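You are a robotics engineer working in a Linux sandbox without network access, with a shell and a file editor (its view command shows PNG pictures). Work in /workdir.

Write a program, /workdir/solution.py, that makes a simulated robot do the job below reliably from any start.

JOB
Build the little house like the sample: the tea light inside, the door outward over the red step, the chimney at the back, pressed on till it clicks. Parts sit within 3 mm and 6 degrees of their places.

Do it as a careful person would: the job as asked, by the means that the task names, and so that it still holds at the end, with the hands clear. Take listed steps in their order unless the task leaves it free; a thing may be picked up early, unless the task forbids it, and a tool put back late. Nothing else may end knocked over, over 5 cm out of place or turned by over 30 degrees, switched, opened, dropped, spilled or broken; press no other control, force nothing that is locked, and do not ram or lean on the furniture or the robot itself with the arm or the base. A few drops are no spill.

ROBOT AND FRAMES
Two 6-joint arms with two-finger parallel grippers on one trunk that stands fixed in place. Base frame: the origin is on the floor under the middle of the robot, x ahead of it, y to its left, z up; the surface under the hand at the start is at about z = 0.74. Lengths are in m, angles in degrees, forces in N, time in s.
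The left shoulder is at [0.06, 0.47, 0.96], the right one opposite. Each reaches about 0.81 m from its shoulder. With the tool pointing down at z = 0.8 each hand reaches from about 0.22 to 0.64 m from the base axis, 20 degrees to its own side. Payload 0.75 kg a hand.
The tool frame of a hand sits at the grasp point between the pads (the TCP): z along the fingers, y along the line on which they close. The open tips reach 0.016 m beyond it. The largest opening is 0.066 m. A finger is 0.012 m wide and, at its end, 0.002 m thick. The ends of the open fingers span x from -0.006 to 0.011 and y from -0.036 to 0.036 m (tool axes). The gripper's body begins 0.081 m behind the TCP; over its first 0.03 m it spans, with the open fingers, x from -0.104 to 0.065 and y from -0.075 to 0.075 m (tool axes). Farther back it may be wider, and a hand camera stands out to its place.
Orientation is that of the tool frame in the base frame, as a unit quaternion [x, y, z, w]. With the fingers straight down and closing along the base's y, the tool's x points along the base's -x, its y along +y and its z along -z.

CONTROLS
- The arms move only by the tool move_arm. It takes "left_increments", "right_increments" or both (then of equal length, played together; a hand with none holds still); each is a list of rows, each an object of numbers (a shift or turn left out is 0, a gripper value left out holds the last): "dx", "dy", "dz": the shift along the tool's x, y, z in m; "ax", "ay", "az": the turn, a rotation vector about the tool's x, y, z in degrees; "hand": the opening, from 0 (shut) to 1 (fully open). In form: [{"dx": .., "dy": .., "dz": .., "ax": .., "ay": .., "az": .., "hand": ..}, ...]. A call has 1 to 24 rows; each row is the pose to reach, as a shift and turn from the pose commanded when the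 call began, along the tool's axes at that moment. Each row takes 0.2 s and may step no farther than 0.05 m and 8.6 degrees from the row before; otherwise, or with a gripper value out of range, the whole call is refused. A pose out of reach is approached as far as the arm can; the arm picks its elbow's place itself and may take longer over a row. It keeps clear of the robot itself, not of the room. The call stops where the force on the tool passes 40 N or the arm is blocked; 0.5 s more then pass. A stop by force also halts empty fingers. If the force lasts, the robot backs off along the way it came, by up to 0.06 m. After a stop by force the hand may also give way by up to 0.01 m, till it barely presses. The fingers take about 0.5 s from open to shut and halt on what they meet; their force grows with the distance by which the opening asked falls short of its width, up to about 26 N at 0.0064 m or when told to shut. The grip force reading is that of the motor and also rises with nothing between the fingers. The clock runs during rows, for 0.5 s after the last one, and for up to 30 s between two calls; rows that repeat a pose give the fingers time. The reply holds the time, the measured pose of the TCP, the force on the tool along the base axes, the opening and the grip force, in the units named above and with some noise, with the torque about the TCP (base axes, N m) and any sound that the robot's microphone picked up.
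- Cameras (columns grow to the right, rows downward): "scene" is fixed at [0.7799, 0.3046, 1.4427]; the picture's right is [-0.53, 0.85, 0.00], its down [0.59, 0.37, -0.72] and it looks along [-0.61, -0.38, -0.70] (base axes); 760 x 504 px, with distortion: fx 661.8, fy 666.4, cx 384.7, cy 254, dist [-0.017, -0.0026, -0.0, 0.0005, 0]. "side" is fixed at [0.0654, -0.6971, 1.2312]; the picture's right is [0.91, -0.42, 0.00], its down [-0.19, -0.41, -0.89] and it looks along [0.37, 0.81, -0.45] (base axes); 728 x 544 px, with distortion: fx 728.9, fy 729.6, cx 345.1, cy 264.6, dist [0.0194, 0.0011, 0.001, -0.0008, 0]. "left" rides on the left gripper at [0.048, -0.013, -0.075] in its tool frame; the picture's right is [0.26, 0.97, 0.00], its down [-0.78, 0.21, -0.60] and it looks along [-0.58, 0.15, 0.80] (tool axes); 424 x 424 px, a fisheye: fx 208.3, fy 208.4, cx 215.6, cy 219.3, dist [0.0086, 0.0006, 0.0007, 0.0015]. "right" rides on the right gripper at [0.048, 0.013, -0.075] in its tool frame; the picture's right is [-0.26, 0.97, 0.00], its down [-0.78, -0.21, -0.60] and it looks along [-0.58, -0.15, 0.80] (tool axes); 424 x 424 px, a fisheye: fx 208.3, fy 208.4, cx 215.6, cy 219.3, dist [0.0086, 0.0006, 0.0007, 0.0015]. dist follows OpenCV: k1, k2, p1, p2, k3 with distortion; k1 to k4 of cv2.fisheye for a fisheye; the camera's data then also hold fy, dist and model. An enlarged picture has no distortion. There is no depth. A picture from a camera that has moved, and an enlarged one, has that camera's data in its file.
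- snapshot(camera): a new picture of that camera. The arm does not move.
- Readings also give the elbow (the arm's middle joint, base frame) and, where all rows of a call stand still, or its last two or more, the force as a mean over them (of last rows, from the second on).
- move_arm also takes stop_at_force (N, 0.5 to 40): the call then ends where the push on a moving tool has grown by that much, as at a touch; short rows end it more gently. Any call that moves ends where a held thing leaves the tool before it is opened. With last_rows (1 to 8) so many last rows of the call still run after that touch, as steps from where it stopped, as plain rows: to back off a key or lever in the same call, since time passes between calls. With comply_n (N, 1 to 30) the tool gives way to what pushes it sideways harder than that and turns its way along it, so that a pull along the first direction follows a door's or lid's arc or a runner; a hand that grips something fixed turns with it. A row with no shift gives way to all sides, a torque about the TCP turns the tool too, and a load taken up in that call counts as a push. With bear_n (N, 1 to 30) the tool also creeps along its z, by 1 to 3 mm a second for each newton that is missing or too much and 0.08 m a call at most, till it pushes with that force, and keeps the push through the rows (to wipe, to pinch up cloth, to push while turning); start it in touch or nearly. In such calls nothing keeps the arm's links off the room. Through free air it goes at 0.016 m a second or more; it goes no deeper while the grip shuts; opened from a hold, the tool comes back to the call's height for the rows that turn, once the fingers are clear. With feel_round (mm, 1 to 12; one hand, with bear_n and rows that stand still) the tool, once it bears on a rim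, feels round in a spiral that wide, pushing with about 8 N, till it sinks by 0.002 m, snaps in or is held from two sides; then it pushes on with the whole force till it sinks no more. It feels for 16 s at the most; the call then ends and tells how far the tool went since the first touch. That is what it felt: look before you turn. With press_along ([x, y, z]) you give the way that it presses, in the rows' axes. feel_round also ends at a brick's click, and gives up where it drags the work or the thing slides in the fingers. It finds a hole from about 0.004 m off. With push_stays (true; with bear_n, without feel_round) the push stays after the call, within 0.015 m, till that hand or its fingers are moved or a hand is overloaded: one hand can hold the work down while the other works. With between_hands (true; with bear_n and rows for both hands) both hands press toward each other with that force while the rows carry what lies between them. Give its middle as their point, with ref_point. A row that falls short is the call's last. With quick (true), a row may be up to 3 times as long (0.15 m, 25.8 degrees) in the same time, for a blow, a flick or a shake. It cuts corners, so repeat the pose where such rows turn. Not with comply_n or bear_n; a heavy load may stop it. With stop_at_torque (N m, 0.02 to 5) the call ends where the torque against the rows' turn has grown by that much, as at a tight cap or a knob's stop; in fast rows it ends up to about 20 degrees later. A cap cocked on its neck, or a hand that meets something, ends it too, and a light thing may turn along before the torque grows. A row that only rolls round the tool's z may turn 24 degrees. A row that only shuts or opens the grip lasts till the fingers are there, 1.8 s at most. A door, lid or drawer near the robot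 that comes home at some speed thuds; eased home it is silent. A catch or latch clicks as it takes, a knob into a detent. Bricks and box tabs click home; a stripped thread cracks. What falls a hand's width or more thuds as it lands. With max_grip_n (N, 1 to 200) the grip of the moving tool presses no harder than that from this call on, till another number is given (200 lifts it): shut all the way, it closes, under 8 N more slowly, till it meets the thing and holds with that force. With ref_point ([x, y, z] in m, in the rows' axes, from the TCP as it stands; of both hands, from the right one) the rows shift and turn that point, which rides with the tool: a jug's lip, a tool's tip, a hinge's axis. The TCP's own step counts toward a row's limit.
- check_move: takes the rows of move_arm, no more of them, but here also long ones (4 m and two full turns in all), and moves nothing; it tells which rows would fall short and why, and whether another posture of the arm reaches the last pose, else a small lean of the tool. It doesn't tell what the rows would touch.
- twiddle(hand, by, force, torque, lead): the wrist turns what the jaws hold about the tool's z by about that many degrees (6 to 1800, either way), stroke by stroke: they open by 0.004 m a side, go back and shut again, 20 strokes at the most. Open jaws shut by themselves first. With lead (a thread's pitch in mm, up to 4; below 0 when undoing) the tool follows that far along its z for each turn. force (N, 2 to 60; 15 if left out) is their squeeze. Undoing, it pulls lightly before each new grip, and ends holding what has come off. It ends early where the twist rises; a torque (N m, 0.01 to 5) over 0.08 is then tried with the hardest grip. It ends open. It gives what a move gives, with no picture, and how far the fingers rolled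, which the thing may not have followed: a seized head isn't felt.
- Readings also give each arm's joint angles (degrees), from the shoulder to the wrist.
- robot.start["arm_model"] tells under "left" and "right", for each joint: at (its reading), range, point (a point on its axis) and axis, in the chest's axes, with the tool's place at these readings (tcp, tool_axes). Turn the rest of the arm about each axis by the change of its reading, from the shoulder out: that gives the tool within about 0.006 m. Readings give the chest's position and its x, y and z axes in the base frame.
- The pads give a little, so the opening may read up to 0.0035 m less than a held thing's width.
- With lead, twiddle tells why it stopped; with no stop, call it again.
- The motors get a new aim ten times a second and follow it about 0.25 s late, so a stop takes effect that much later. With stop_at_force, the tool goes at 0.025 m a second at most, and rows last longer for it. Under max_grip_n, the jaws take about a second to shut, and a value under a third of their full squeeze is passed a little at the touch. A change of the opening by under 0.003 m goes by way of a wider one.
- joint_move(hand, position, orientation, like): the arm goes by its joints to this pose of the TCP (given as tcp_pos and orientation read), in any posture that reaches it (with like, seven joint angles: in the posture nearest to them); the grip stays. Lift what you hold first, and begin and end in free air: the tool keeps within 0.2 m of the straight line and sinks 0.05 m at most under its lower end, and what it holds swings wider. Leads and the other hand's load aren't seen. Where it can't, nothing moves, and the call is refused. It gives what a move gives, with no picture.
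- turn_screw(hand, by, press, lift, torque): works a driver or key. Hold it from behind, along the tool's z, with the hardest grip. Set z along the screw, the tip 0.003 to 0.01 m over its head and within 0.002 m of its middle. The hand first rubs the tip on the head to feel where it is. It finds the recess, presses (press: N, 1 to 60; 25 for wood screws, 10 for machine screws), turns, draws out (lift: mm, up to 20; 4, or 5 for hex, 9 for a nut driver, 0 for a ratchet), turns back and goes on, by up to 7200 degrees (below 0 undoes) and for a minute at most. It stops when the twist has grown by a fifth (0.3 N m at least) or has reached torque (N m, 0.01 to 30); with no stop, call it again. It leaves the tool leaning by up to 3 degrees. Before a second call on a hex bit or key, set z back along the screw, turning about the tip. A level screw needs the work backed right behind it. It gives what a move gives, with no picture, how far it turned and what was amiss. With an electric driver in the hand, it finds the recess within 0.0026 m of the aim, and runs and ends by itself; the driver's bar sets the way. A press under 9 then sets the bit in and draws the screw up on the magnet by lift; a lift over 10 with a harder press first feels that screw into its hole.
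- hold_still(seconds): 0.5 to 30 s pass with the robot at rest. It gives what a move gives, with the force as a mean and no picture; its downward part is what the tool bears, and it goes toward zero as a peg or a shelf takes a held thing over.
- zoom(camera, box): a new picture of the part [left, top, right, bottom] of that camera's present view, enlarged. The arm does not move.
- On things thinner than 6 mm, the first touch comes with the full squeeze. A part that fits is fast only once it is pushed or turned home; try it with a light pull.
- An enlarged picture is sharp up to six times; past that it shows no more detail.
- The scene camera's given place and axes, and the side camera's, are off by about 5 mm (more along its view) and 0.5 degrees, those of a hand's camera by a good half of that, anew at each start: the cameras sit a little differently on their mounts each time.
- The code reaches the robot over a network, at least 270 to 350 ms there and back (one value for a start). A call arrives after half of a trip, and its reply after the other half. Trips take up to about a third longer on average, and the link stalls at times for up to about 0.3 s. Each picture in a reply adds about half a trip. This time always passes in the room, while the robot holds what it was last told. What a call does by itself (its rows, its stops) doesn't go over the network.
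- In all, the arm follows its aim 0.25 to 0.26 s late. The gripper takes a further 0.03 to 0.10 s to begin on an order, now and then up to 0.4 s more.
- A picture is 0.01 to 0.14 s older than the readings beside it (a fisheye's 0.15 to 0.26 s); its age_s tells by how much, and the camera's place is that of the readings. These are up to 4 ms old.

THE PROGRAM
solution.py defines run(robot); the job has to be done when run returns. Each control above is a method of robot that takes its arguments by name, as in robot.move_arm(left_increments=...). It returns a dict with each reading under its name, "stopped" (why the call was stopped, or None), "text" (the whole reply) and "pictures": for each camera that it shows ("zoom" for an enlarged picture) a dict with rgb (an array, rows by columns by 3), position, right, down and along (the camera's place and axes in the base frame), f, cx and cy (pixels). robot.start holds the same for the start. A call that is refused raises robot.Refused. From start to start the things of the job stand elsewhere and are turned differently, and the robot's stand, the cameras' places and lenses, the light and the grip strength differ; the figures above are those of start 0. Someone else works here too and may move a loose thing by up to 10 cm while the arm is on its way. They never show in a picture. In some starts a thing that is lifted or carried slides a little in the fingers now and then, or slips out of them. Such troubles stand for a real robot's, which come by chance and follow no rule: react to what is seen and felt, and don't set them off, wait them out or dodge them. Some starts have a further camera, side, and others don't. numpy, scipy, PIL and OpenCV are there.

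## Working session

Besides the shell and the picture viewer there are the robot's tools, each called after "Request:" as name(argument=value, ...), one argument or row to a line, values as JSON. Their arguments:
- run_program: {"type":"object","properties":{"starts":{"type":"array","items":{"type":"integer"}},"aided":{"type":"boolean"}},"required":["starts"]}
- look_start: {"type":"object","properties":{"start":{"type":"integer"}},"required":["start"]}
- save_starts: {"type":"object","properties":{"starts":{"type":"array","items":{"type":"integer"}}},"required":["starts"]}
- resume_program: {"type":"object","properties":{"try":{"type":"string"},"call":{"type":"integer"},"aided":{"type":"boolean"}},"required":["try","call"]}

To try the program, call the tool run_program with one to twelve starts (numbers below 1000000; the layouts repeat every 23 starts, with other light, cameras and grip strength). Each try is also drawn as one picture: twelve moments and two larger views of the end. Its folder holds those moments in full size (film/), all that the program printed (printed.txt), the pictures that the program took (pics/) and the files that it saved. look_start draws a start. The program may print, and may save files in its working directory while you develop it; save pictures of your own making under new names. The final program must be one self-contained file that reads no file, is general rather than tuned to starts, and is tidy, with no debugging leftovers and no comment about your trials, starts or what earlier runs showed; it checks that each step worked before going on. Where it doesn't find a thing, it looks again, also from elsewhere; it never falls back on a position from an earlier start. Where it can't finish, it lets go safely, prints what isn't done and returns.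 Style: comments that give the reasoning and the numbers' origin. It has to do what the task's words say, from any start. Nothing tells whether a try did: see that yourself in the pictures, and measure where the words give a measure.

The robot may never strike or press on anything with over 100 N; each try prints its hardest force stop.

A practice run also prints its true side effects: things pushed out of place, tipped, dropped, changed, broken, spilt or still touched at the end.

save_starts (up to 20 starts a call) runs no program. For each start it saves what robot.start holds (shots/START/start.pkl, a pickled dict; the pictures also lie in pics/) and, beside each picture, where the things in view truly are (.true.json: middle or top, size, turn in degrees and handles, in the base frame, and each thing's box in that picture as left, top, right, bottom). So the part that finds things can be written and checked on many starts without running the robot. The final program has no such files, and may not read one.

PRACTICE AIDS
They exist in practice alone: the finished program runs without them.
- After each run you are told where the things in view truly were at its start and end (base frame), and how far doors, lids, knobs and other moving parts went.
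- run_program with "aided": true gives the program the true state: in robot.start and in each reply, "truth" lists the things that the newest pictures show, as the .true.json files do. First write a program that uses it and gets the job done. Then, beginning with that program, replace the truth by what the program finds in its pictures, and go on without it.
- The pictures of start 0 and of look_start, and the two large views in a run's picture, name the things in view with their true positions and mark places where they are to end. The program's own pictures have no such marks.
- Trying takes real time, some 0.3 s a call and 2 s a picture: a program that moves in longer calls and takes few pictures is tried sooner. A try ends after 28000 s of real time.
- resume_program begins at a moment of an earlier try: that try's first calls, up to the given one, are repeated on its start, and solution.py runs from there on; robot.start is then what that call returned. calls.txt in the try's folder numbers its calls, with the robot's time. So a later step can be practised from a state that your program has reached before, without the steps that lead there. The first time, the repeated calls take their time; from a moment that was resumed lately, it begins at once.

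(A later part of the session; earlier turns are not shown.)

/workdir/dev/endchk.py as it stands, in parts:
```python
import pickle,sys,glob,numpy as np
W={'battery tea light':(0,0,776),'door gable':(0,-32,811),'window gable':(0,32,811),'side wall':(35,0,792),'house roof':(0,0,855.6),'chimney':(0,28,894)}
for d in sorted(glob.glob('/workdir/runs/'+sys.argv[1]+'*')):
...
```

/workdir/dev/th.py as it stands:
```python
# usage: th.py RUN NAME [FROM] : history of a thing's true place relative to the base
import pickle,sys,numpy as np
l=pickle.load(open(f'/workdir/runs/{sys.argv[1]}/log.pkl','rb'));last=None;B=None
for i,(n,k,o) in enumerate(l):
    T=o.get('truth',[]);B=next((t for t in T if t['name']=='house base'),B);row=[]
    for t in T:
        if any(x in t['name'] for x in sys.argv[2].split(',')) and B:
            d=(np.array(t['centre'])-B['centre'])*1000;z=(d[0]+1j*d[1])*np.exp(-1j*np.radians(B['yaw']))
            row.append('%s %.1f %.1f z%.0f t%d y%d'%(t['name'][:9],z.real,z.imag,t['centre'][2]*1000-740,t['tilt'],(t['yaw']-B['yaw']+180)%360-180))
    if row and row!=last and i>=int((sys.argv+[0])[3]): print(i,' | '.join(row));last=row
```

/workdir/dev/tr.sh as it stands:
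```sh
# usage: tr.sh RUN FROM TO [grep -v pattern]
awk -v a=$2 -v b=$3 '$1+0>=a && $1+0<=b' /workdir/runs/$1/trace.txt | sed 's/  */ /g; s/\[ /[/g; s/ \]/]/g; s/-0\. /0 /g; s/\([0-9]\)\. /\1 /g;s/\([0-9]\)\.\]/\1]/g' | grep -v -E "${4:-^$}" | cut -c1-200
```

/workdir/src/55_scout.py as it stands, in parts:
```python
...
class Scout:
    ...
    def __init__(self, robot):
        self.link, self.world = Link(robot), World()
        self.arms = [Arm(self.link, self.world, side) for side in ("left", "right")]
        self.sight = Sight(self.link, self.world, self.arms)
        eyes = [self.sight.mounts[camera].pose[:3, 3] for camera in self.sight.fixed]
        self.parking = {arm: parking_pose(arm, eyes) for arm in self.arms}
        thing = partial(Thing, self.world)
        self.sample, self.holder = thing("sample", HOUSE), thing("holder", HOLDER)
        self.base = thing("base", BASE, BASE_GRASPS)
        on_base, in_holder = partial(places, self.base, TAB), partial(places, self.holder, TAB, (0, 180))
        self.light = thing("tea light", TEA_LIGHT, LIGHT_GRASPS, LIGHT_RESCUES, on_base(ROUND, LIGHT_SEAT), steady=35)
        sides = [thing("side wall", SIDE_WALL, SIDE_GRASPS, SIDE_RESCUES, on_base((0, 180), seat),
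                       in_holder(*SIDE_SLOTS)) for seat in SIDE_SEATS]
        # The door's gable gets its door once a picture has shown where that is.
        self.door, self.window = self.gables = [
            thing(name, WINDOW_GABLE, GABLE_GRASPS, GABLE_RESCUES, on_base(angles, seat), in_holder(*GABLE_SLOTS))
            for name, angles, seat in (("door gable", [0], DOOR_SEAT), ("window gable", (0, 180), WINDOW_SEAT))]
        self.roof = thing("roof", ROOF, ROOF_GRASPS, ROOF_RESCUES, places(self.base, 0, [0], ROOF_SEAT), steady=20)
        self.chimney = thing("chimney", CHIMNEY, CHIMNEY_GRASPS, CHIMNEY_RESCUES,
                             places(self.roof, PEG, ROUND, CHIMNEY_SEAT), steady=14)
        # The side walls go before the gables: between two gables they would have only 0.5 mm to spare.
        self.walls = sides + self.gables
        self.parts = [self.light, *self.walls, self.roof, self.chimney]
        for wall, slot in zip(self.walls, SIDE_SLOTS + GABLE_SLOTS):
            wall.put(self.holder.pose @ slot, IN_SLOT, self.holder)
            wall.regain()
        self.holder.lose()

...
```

```bash
cd /workdir && python3 dev/th.py 033_start125 gable,roof 372 | sed 's/door gabl/D/; s/window ga/W/; s/house roo/R/' | head -34; sh dev/tr.sh 033_start125 338 583 "see|glide|try|TAKE|PUT|RELEASE|likely" | cut -c1-150 | head -40
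```

```text
372 D -0.2 -32.7 z71 t0 y0 | W 0.6 31.8 z71 t0 y-1 | R 0.4 -0.9 z115 t0 y0
377 D -0.2 -32.7 z71 t0 y-1 | W 0.6 31.8 z71 t0 y-1 | R 0.8 -1.8 z116 t0 y-1
378 D -0.2 -32.7 z71 t0 y-1 | W 0.2 32.7 z71 t0 y-1 | R 0.8 -1.8 z116 t0 y-1
381 D -0.2 -32.7 z71 t0 y-1 | W 1.0 30.9 z71 t1 y-1 | R 0.8 -1.8 z115 t0 y0
382 D -0.2 -32.7 z71 t1 y-1 | W 1.0 30.9 z71 t1 y-1 | R 0.8 -1.8 z115 t0 y0
384 D -0.2 -32.7 z71 t1 y-1 | W 1.0 30.9 z71 t1 y-1 | R -0.1 -2.2 z116 t0 y0
387 D -0.2 -32.7 z71 t0 y-1 | W 0.5 37.2 z71 t7 y0 | R -0.4 0.9 z122 t1 y0
388 D -0.2 -32.7 z71 t0 y-1 | W 0.5 37.2 z71 t7 y0 | R 0.5 1.3 z122 t1 y0
390 D 0.3 -31.4 z71 t1 y-1 | W 0.1 38.1 z71 t8 y0 | R 0.5 1.3 z116 t0 y0
392 D -0.2 -32.7 z71 t0 y-1 | W 0.9 36.2 z71 t6 y0 | R 0.0 0.0 z121 t0 y0
395 D 0.7 -32.3 z71 t0 y-1 | W 0.1 38.1 z71 t7 y0 | R 0.5 1.3 z116 t0 y0
396 D -0.2 -32.7 z71 t0 y-1 | W 0.9 36.2 z71 t5 y0 | R 0.0 0.0 z116 t0 y0
397 D -0.2 -32.7 z71 t0 y-1 | W 0.6 31.8 z71 t0 y0 | R 0.5 1.3 z125 t1 y0
398 D -0.2 -32.7 z71 t0 y-1 | W 0.6 31.8 z71 t0 y0 | R -1.8 -0.8 z120 t0 y0
399 D -0.2 -32.7 z71 t0 y-1 | W 0.6 31.8 z71 t0 y0 | R -0.4 0.9 z124 t1 y0
402 D 0.7 -32.3 z71 t0 y-1 | W 0.6 31.8 z71 t0 y-1 | R 0.5 1.3 z116 t0 y0
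403 D 0.7 -32.3 z71 t0 y-1 | W 0.6 31.8 z71 t0 y-1 | R 0.5 1.3 z115 t0 y0
404 D -0.2 -32.7 z71 t0 y-1 | W 0.6 31.8 z71 t0 y-1 | R -0.5 -1.3 z119 t0 y0
405 D -0.2 -32.7 z71 t0 y-1 | W 0.2 32.7 z71 t1 y-1 | R -0.8 1.8 z124 t1 y0
406 D -0.2 -32.7 z71 t0 y-1 | W 0.6 31.8 z71 t0 y-1 | R -0.4 0.9 z121 t1 y0
409 D 0.3 -31.4 z71 t1 y-1 | W 0.2 32.7 z71 t1 y-1 | R 1.1 2.6 z116 t0 y0
410 D 0.3 -31.4 z71 t1 y-1 | W 1.2 33.1 z71 t1 y-1 | R 1.1 2.6 z116 t0 y0
411 D -0.2 -32.7 z71 t0 y-1 | W 0.6 31.8 z71 t0 y-1 | R -0.4 0.9 z122 t0 y0
414 D 0.7 -32.3 z71 t0 y-1 | W 0.2 32.7 z71 t1 y-1 | R 0.1 2.2 z116 t0 y0
415 D 0.7 -32.3 z71 t0 y-1 | W 0.2 32.7 z71 t1 y-1 | R 0.5 1.3 z116 t0 y0
416 D 0.7 -32.3 z71 t0 y-1 | W 0.6 31.8 z71 t0 y-1 | R -0.4 0.9 z134 t0 y0
418 D 0.7 -32.3 z71 t0 y-1 | W 0.6 31.8 z71 t0 y-1 | R -0.8 1.8 z134 t0 y0
420 D 0.7 -32.3 z71 t0 y-1 | W 0.6 31.8 z71 t0 y-1 | R 0.0 0.0 z121 t0 y0
421 D 0.7 -32.3 z71 t0 y-1 | W 0.2 32.7 z71 t1 y-1 | R 0.1 2.2 z120 t0 y0
422 D 0.7 -32.3 z71 t0 y-1 | W 0.6 31.8 z71 t0 y-1 | R 0.4 -0.9 z116 t0 y0
423 D 0.7 -32.3 z71 t0 y-1 | W 0.6 31.8 z71 t0 y-1 | R -0.9 -0.4 z123 t0 y0
426 D 0.3 -31.4 z71 t0 y-1 | W 0.2 32.7 z71 t1 y-1 | R 0.0 0.0 z116 t0 y0
427 D 0.3 -31.4 z71 t1 y-1 | W 0.2 32.7 z71 t1 y-1 | R 0.0 0.0 z116 t0 y0
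447 D 0.3 -31.4 z71 t1 y-1 | W 0.2 32.7 z71 t1 y-1 | R -0.4 0.9 z116 t0 y0
 338 838 TROUBLE the chimney is not where it was
 338 838 RECOVER
 342 847 FIND chimney
 352 852 => chimney [343.3 -201.5 752] tilt 0 yaw 6 TRUE [342 -202 752] tilt 0 yaw -89.0
 352 852 ADVANCE chimney
 352 852 PICK right chimney G(lean 10 hd 30 tip [0 0 11] w17)
 367 896 DELIVER right P(roof [434 -25 882])
 380 924 PRESS right 
 381 924 !! move_arm {'heard': 'snap'}
 384 933 DELIVER right P(base [424 -50 818])
 415 1019 TROUBLE the roof does not go in
 415 1019 RECOVER
 417 1024 RESUME right 
 417 1024 DELIVER right P(base [424 -50 818])
 432 1057 => roof [0.3 0.6 1.2 0.3 0.7 0.2]
 433 1057 PICK right roof G(lean 5 hd 90 tip [0 0 52] w13)
 450 1100 DELIVER right P( [535 -215 740])
 468 1145 => roof [166.3 -106.8 -78.2 0.2 0 -36.9]
 469 1145 ADVANCE side wall
 469 1145 PICK right side wall G(lean 5 hd 0 tip [0 0 45] w6)
 485 1190 DELIVER right P(base [456 -64 766])
 498 1220 => side wall [0.2 -0.3 0.3 -0.3 0 0.2]
 499 1220 ADVANCE window gable
 499 1220 PICK left window gable G(lean 20 hd 0 tip [0 0 74] w6)
 515 1267 DELIVER left P(base [436 -21 766])
 530 1304 => window gable [0 0 0.1 0.1 -0.1 -0.1]
 531 1304 MEASURE_HOUSE
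 542 1337 => [-0.2 -0.7 0.4 -0.1 -0.1 -0.5] [0.5 0 0.3 0.1 0.1 -0.2] [-0.3 0.1 0.3 0.2 0 -0.1] [-0.4 -0.1 0.2 0.1 0.1 -0.4] [-0.1 0 0.2 0 0.1 -0.1] [0
 542 1337 ADVANCE roof
 542 1337 PICK right roof G(lean 5 hd 90 tip [0 0 52] w13)
 557 1377 DELIVER right P(base [424 -50 818])
 572 1411 => roof [0.2 -0.4 0.4 0.2 0.4 -0]
 573 1411 MEASURE_HOUSE
 582 1431 => [-0.2 -0.7 0.4 -0.1 -0.1 -0.5] [0.2 0 0.3 -0.8 0.1 -0.3] [-0.3 0.1 0.3 0 0 -0.2] [-0.2 -0.1 0.2 0.1 0.1 -0.6] [-0.2 0 0.2 0.2 0.1 -0.3] [
 582 1431 LEAVE
```

```bash
cd /workdir && ls && wc -l src/* && cat src/60_job.py
```

```text
build.py
dev
mk.sh
old
pics
runs
shots
solution.py
src
start0
    11 src/00_header.py
   103 src/10_geometry.py
   171 src/20_shapes.py
   123 src/25_world.py
   330 src/30_vision.py
   120 src/35_fallen.py
   274 src/40_arm.py
   209 src/45_sight.py
    79 src/48_grasps.py
   532 src/50_plan.py
   248 src/55_scout.py
   408 src/60_job.py
  2608 total
# ----------------------------------------------------------------------------------------------
# Taking and putting.
# ----------------------------------------------------------------------------------------------

HOVER = 7.0     # the hand may come to rest this far below its goal, so a part waits this high


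class Descent:
    """A held part on its way down to a place. What counts is the middle of its foot."""

    def __init__(self, arm, place):
        self.part, self.place = arm.held, place
        middle, corners = (apply(place.pose, points) for points in (self.part.shape.middle, self.part.shape.corners))
        self.foot = apply(inv(place.pose), [*middle[:2], corners[:, 2].min()])

    def over(self, height):
        """The hand's pose that holds the part so high over the place."""
        return shift(z=height) @ self.place.pose @ inv(self.part.local)

    @property
    def miss(self):
        return apply(self.part.pose, self.foot) - apply(self.place.pose, self.foot)

    def is_lined_up(self, distance, angle):
        return self.part.is_at(Place(None, shift(z=self.miss[2]) @ self.place.pose, 0), distance, angle)


class Handler(Scout):
    """Moves things, and checks each move by sight."""

    @property
    def clicked(self):
        return "snap" in self.link.heard

    def approach(self, arm, thing, pose, opening):
        """Brings the hand to just short of a pose in a thing's frame, looking at the thing on the way."""
        self.travel(arm, thing.pose @ pose @ shift(z=-APPROACH), opening)
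        self.look_round(arm)
        for distance in (LIFT, 12):
            if not self.sight.look([arm.side], thing.family()).get(thing, True):
                verdicts = self.sight.look(self.sight.fixed, thing.family())
                if not verdicts.get(thing):
                    if thing.parent is None or verdicts.get(thing.parent):
                        thing.lose()
                    raise Trouble(f"the {thing.name} is not where it was")
                arm.joints.loosen(JOINT_ERROR / 2)      # so it is the hand that is not where it seems
                self.sight.look([arm.side], thing.family())
            arm.steer(thing.pose @ pose @ shift(z=-distance), 1.5)

    def take(self, arm, thing, grasp):
        """Closes the fingers on a thing."""
        self.approach(arm, thing, grasp.pose, grasp.opening)
        goal = thing.pose @ grasp.pose
        arm.glide(goal)
        if norm(apply(arm.pose, TIP) - apply(goal, TIP)) > 1.3:
            arm.steer(goal, 1.0, tries=2)
        if Grasps([grasp]).heights(thing.pose)[0] < 2.5:    # the table itself sets the height best
            arm.glide(goal, push=1.0)
        arm.grip(0, grasp.force)
        self.unsettle(thing)
        if not -PADS_GIVE < arm.width - grasp.width < 2:
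            raise Trouble(f"the fingers missed the {thing.name}")

    def pick(self, arm, part, grasp):
        self.take(arm, part, grasp)
        # The closing fingers centre and square the part; along the pads it stays where it was.
        tip, meant = arm.pose @ shift(*TIP), grasp.pose @ shift(*TIP)
        offset = to_six(inv(tip) @ part.pose @ meant) * (1, 0, 1, 0, 1, 0)
        giver = part.parent if part.parent in self.arms else None
        part.put(tip @ from_six(offset) @ inv(meant), PINCHED, arm, tip)
        arm.held, arm.grasp, part.done, part.setbacks = part, grasp, False, 0
        if giver:
            giver.held = None
            giver.grip(giver.grasp.opening)
            self.withdraw(giver, APPROACH)
        else:
            arm.glide(shift(z=LIFT) @ arm.goal_pose, 2.5)
        self.watch(arm)

    def watch(self, arm, place=None, touched=False):
        """Measures the held part and the place where it is to go, in the same pictures."""
        part, home = arm.held, place and place.home
        if home and touched:
            self.unsettle(home)
        focus = np.vstack([part.corners, apply(place.pose, grid((-45, 45), (-35, 35), [0]))]) if home else None
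        groups = [home.family(), part.stack()] if home else [part.stack()]
        clearly = SURE if part is self.light else CLEARLY_SEEN      # the hand shades its white top
        state = self.world.state()
        for doubt, enough in ((PINCHED / 2, clearly), (SLIPPED, SEEN)):
            self.world.restore(state)
            part.loosen(doubt, arm.pose @ shift(*TIP))
            verdicts = self.sight.look([arm.side, *self.sight.fixed], *groups, focus=focus, enough=enough)
            if not verdicts.get(home, True):
                raise Trouble(f"the {home.name} is not where it was")
            if verdicts.get(part, True) and (doubt is SLIPPED or verdicts.agree(part, enough)):
                return
        raise Trouble(f"the {part.name} does not sit in the fingers as it did")

    def put(self, arm, place):
        """Lowers the held part on to its place and into it."""
        part, descent = arm.held, Descent(arm, place)
        if not descent.is_lined_up(8, 10):
            # A gable comes down outside the side walls and then moves in against them.
            outward = (GAP + 8) * unit((place.pose - self.base.pose)[:3, 3] * (1, 1, 0))
            outward *= part in self.gables and place.home is self.base
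            self.travel(arm, shift(*outward) @ descent.over(place.depth + LIFT))
            self.look_round(arm)
        self.watch(arm, place)
        for _ in range(5):
            if not descent.is_lined_up(np.inf, 15):
                raise Trouble(f"the {part.name} has turned in the fingers")
            arm.steer(descent.over(place.depth + HOVER), 1.3, apply(part.local, descent.foot))
            self.watch(arm, place, touched=True)
            if descent.is_lined_up(6, 8) and (self.insert if place.depth else self.lay)(arm, descent):
                return
        raise Trouble(f"the {part.name} does not go in")

    @staticmethod
    def lay(arm, descent):
        """Nothing guides the roof along its ridge, so it must come down right. Tells whether it did."""
        for push in (0.3, 1.5, 3):
            arm.glide(descent.over(0), 1.0, push)
            if descent.miss[2] < 2:
                break
        return not descent.place.home or descent.miss[2] < 2 and abs(descent.miss @ descent.place.pose[:3, 1]) < 1.1

    def insert(self, arm, descent):
        """The bevels guide a part in from 1.3 mm off; if it lands on the rim, it is slid over.
        Tells whether it went in."""
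        aside, depth = np.zeros(3), descent.place.depth
        for _ in range(4):
            arm.glide(shift(*aside) @ descent.over(depth - 1), 1.0, 2.0)
            # The chimney can also sink by tipping over beside its peg, which only a picture tells.
            if descent.miss[2] > depth - 2 or arm.held is self.chimney:
                self.watch(arm, descent.place, touched=True)
                if not descent.is_lined_up(4, 6):
                    return False
            if descent.miss[2] < depth - 2:
                return self.press(arm, descent) if arm.held is self.chimney else self.push_home(arm, descent)
            aside -= descent.miss * (1, 1, 0)
        return False

    def push_home(self, arm, descent):
        for push in (2.5, 4, 6):
            arm.glide(descent.over(0), 1.0, push)
            if push > 3 and arm.held in self.walls:     # if it is caught, it now turns in the fingers
                self.watch(arm, descent.place, touched=True)
                if not descent.is_lined_up(4, 6):
                    return False
            if descent.miss[2] < 1.5:
                break
        return descent.miss[2] < TAB / 2    # if the fingertips rest on the plate, the part drops the rest

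    def press(self, arm, descent):
        """Presses the chimney on till it clicks, as long as it stands straight on its peg."""
        for push in (2.5, 4, 6, 9, 13):
            if not self.clicked:
                arm.glide(descent.over(0), 1.0, push)
            if self.clicked:
                return True
            self.watch(arm, descent.place, touched=True)
            if not descent.is_lined_up(2.5, 8):
                break
        return False

    def has_dragged_roof(self, arm):
        """Whether the roof has slid along its ridge while the chimney was pressed on."""
        self.unsettle(self.roof)
        self.sight.look([arm.side, *self.sight.fixed], self.base.stack())
        return abs((self.roof.local - ROOF_SEAT)[1, 3]) > 1.3

    def release(self, arm, home):
        part, arm.held = arm.held, None
        part.put(part.pose, LET_GO, home)
        if home is self.roof and self.has_dragged_roof(arm):
            # Drawing it back could topple a gable, so it is lifted by the chimney and laid anew.
            arm.held = home
            home.put(home.pose, PINCHED, arm, arm.pose @ shift(*TIP))
            self.deliver(arm, home.seats[0])
            return
        arm.grip(arm.grasp.opening)
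        self.withdraw(arm, 45)
        self.unsettle(part)
        tilt = tilt_of(part.pose)
        part.upset = tilt > part.steady + 10
        if 10 < tilt < 80:      # it has tipped one way or the other
            part.lose()
        elif not self.sight.look([arm.side, *self.sight.fixed], part.family()).get(part):
            self.inspect(part.family(), [part])

    @staticmethod
    def withdraw(arm, distance):
        arm.glide(arm.goal_pose @ shift(z=-LIFT), 2.5)
        arm.move(arm.goal_pose @ shift(z=LIFT - distance))

    def deliver(self, arm, place):
        if arm.held is self.chimney:
            self.link.heard, self.roof.done = "", False     # the hand may drag the roof, so that is judged anew
        self.put(arm, place)
        arm.held.seatings += place.home is arm.held.seats[0].home
        self.release(arm, place.home)

    def transfer(self, part, route):
        """Carries a part along a route, if there is one. With two plans, it goes from hand to hand."""
        for plan in route:
            self.pick(plan.arm, part, plan.grasp)
            if plan is route[-1]:
                self.deliver(plan.arm, plan.place)
            else:
                self.travel(plan.arm, plan.place.pose @ inv(part.local))
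                self.watch(plan.arm)
        return bool(route)

    def bring(self, part, targets):
        direct = partial(Routes(self.arms, part).direct, part.pose, targets)
        return self.transfer(part, direct() or part.upset and direct(part.rescues) or [])

    def upright_rests(self, part):
        return part.vacant(part.slots) if part.slots else rests(part, self.spots_for(part, MIDDLE), np.eye(4))

    def set_down(self, arm):
        """Lowers the held part, as it hangs, on to a free spot and lets it go there."""
        part = arm.held
        place = plan_put(arm, rests(part, self.spots_for(part, MIDDLE), part.posture))
        if not place:
            raise Trouble(f"there is no room to put the {part.name} down")
        self.travel(arm, shift(z=LIFT) @ place.pose @ inv(part.local))
        arm.glide(place.pose @ inv(part.local), push=0.5)
        self.release(arm, None)

    def drag(self, part, arm, touch, move):
        """Presses lightly on a part with the shut fingers and draws it over the table."""
        touch = inv(part.pose) @ touch
        self.approach(arm, part, touch, 1.0)
        arm.glide(part.pose @ touch, push=3.0)
        part.lose()
        part.local, part.upset = shift(*move) @ part.pose, True
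        goals = arm.line(arm.goal_pose, part.pose @ touch, 3.0)
        arm.goal = goals[-1]
        arm.send([goal + arm.lead for goal in goals])
        self.withdraw(arm, APPROACH)

    def slide_base(self, site):
        base = self.base
        arm, grasp, way = plan_slide(self.arms, base, site, obstacles_of(self.world, *base.stack()))
        self.take(arm, base, grasp)
        arm.follow([arm.inverse(pose @ grasp.pose) for pose in [*way, way[-1]]])
        arm.glide(way[-1] @ grasp.pose)
        arm.relax()
        reached = arm.pose @ inv(grasp.pose)
        base.put(on_table(*reached[:2, 3], yaw_of(reached)), 3 * NUDGED)
        arm.grip(grasp.opening)
        self.withdraw(arm, APPROACH)
        if not self.sight.look([arm.side], base.stack()).get(base):
            raise Trouble("the base is not where it was slid to")

    def recover(self):
        """After a trouble: lets go of what is pinched but not held, and gets into free air."""
        for arm in sorted(self.arms, key=lambda arm: bool(arm.held)):
            if arm.held is self.chimney and self.clicked:
                self.release(arm, self.roof)
            elif arm.held:
                arm.glide(shift(z=LIFT) @ arm.goal_pose, 2.5)
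            elif arm.pinching or not is_clear(hand_at(arm.pose, arm.width), obstacles_of(self.world), 15):
                arm.grip(arm.width + 8)
                self.withdraw(arm, APPROACH)
            arm.find_aim()


# ----------------------------------------------------------------------------------------------
# The job.
# ----------------------------------------------------------------------------------------------

class Builder(Handler):
    """Decides from what it sees what is to be done next, so it can go on after any mishap."""

    def __init__(self, robot):
        super().__init__(robot)
        self.base_moves = 0

    def unfinished(self):
        """The parts that are not in place. A part must at first be well within the job's 3 mm and
        6 degrees, to allow for the error of the measure."""
        for part in self.parts:
            limits = (2.8, 5.5) if part.done or part.seatings > 2 else (2.0, 4.0)
            seated = any(part.parent is seat.home and part.is_at(seat, *limits) for seat in part.seats)
            part.done = part.known and seated and (part is not self.chimney or self.clicked)
        return [part for part in self.parts if not part.done]

    def measure_house(self):
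        """Under the roof, only a slanting view of a gable's face shows whether it leans."""
        base = self.base
        self.unsettle(base)
        faces = [apply(base.pose, grid((-30, 0, 30), [y], (40, 55, 70, 85))) for y in (-36, 36)]
        slanting = [self.hand_cameras(face, 1, facing=np.outer((-1, 1), base.pose[:3, 0])) for face in faces]
        verdicts = self.sight.look(chain(self.sight.fixed, *slanting), base.stack())
        for wall in self.walls:
            if not verdicts.agree(wall, SURE):
                wall.lose()
                raise Trouble(f"the {wall.name} is not where it was")

    def move_base(self, parts):
        """Makes one move towards a site from which these parts can be mounted, if that is needed."""
        base, arms = self.base, self.arms
        walls = [part for part in parts if part.parent is self.holder]
        for relayed in ([], walls[-1:], walls):     # as few as can be go from one arm to the other
            if self.base_moves > 7 or all_in_reach(arms, base, base.pose, parts, relayed):
                return False
            site = plan_site(arms, base, parts, relayed, self.covered)
            if site is not None:
                break
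        else:
            return False
        self.base_moves += 1
        way = [Placed(BASE, pose) for pose in on_table(*np.linspace(site_of(base), site, 6).T)]
        for part in parts:
            if part.parent is None and in_the_way(site_of(base), site[None], part)[0]:
                return any(self.bring(part, rests(part, [spot], part.posture))
                           for spot in self.spots_for(part, part.middle[:2], way))
        self.slide_base(site)
        return True

    def advance(self, part):
        """Takes a part to its seat or, if no arm can, into a position from which that is easier."""
        part.attempts += 1
        if part.attempts > 10:
            raise Trouble(f"the {part.name} does not stay in place")
        routes = Routes(self.arms, part, self.upright_rests(part))
        lying = rests(part, self.spots_for(part, MIDDLE), turn("x", 90), turn("x", -90))
        if not self.transfer(part, routes.onward(part.pose) or routes.roundabout(lying)):
            drag = part.parent is None and routes.dragging(self.covered)
            if not drag:
                raise Trouble(f"no arm can bring the {part.name} to its place")
            self.drag(part, *drag)

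    def resume(self, arm, to_seat):
        """Goes on with a part that is still held after a trouble; the more often, the more humbly."""
        part = arm.held
        part.setbacks += 1
        place = (to_seat and part.setbacks < 2 and plan_put(arm, part.seats)
                 or part.setbacks < 3 and plan_put(arm, self.upright_rests(part)))
        if place:
            self.deliver(arm, place)
        else:
            self.set_down(arm)

    def step(self):
        """Does the next thing that is needed; tells whether there was one."""
        if self.door.own_shape is not DOOR_GABLE:
            self.survey()
        self.review()
        # The house is measured before the roof goes on or comes off again, and at the end.
        due = self.unfinished()[:1]
        if due == [self.roof] or self.roof.parent is self.base and due != [self.chimney]:
            if not any(arm.held for arm in self.arms):
                self.measure_house()
        todo = self.unfinished()
        if not todo:
            return False
        part = todo[0]
        for arm in self.arms:
            if arm.held:
                self.resume(arm, arm.held is part)
                return True
        if self.roof.parent is self.base and part not in (self.roof, self.chimney):
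            if not self.bring(self.roof, self.upright_rests(self.roof)):
                raise Trouble("the roof cannot be taken off again")
            return True
        if part is self.light and not part.upset and self.bring(part, part.seats):
            return True
        # The base is gripped by its slots, so it can be moved only while they are empty.
        if part.upset or any(wall.parent is self.base for wall in self.walls) or not self.move_base(todo):
            self.advance(part)
        return True

    def build(self):
        troubles, shaken = [], False
        for _ in range(50):     # a smooth run takes about a dozen steps
            try:
                if shaken:
                    self.recover()
                shaken = False
                if not self.step():
                    return
            except Exception as trouble:    # whatever it is, the hands must not be left as they are
                print(f"Trouble: {trouble}.")
                troubles, shaken = troubles + [str(trouble)], True
                if troubles.count(str(trouble)) > getattr(trouble, "patience", 1):
                    return

    def leave(self):
        """Puts down what is still held and takes the hands clear."""
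        for arm in self.arms * 4:
            try:
                if arm.held:
                    self.recover()
                    self.resume(arm, False)
                self.park(arm)
            except Trouble as trouble:
                print(f"Trouble: {trouble}.")


def run(robot):
    builder = Builder(robot)
    builder.build()
    builder.leave()
    unfinished = [part.name for part in builder.unfinished()]
    print(f"Not done; not in place: {', '.join(unfinished)}." if unfinished else "The house is built.")
```

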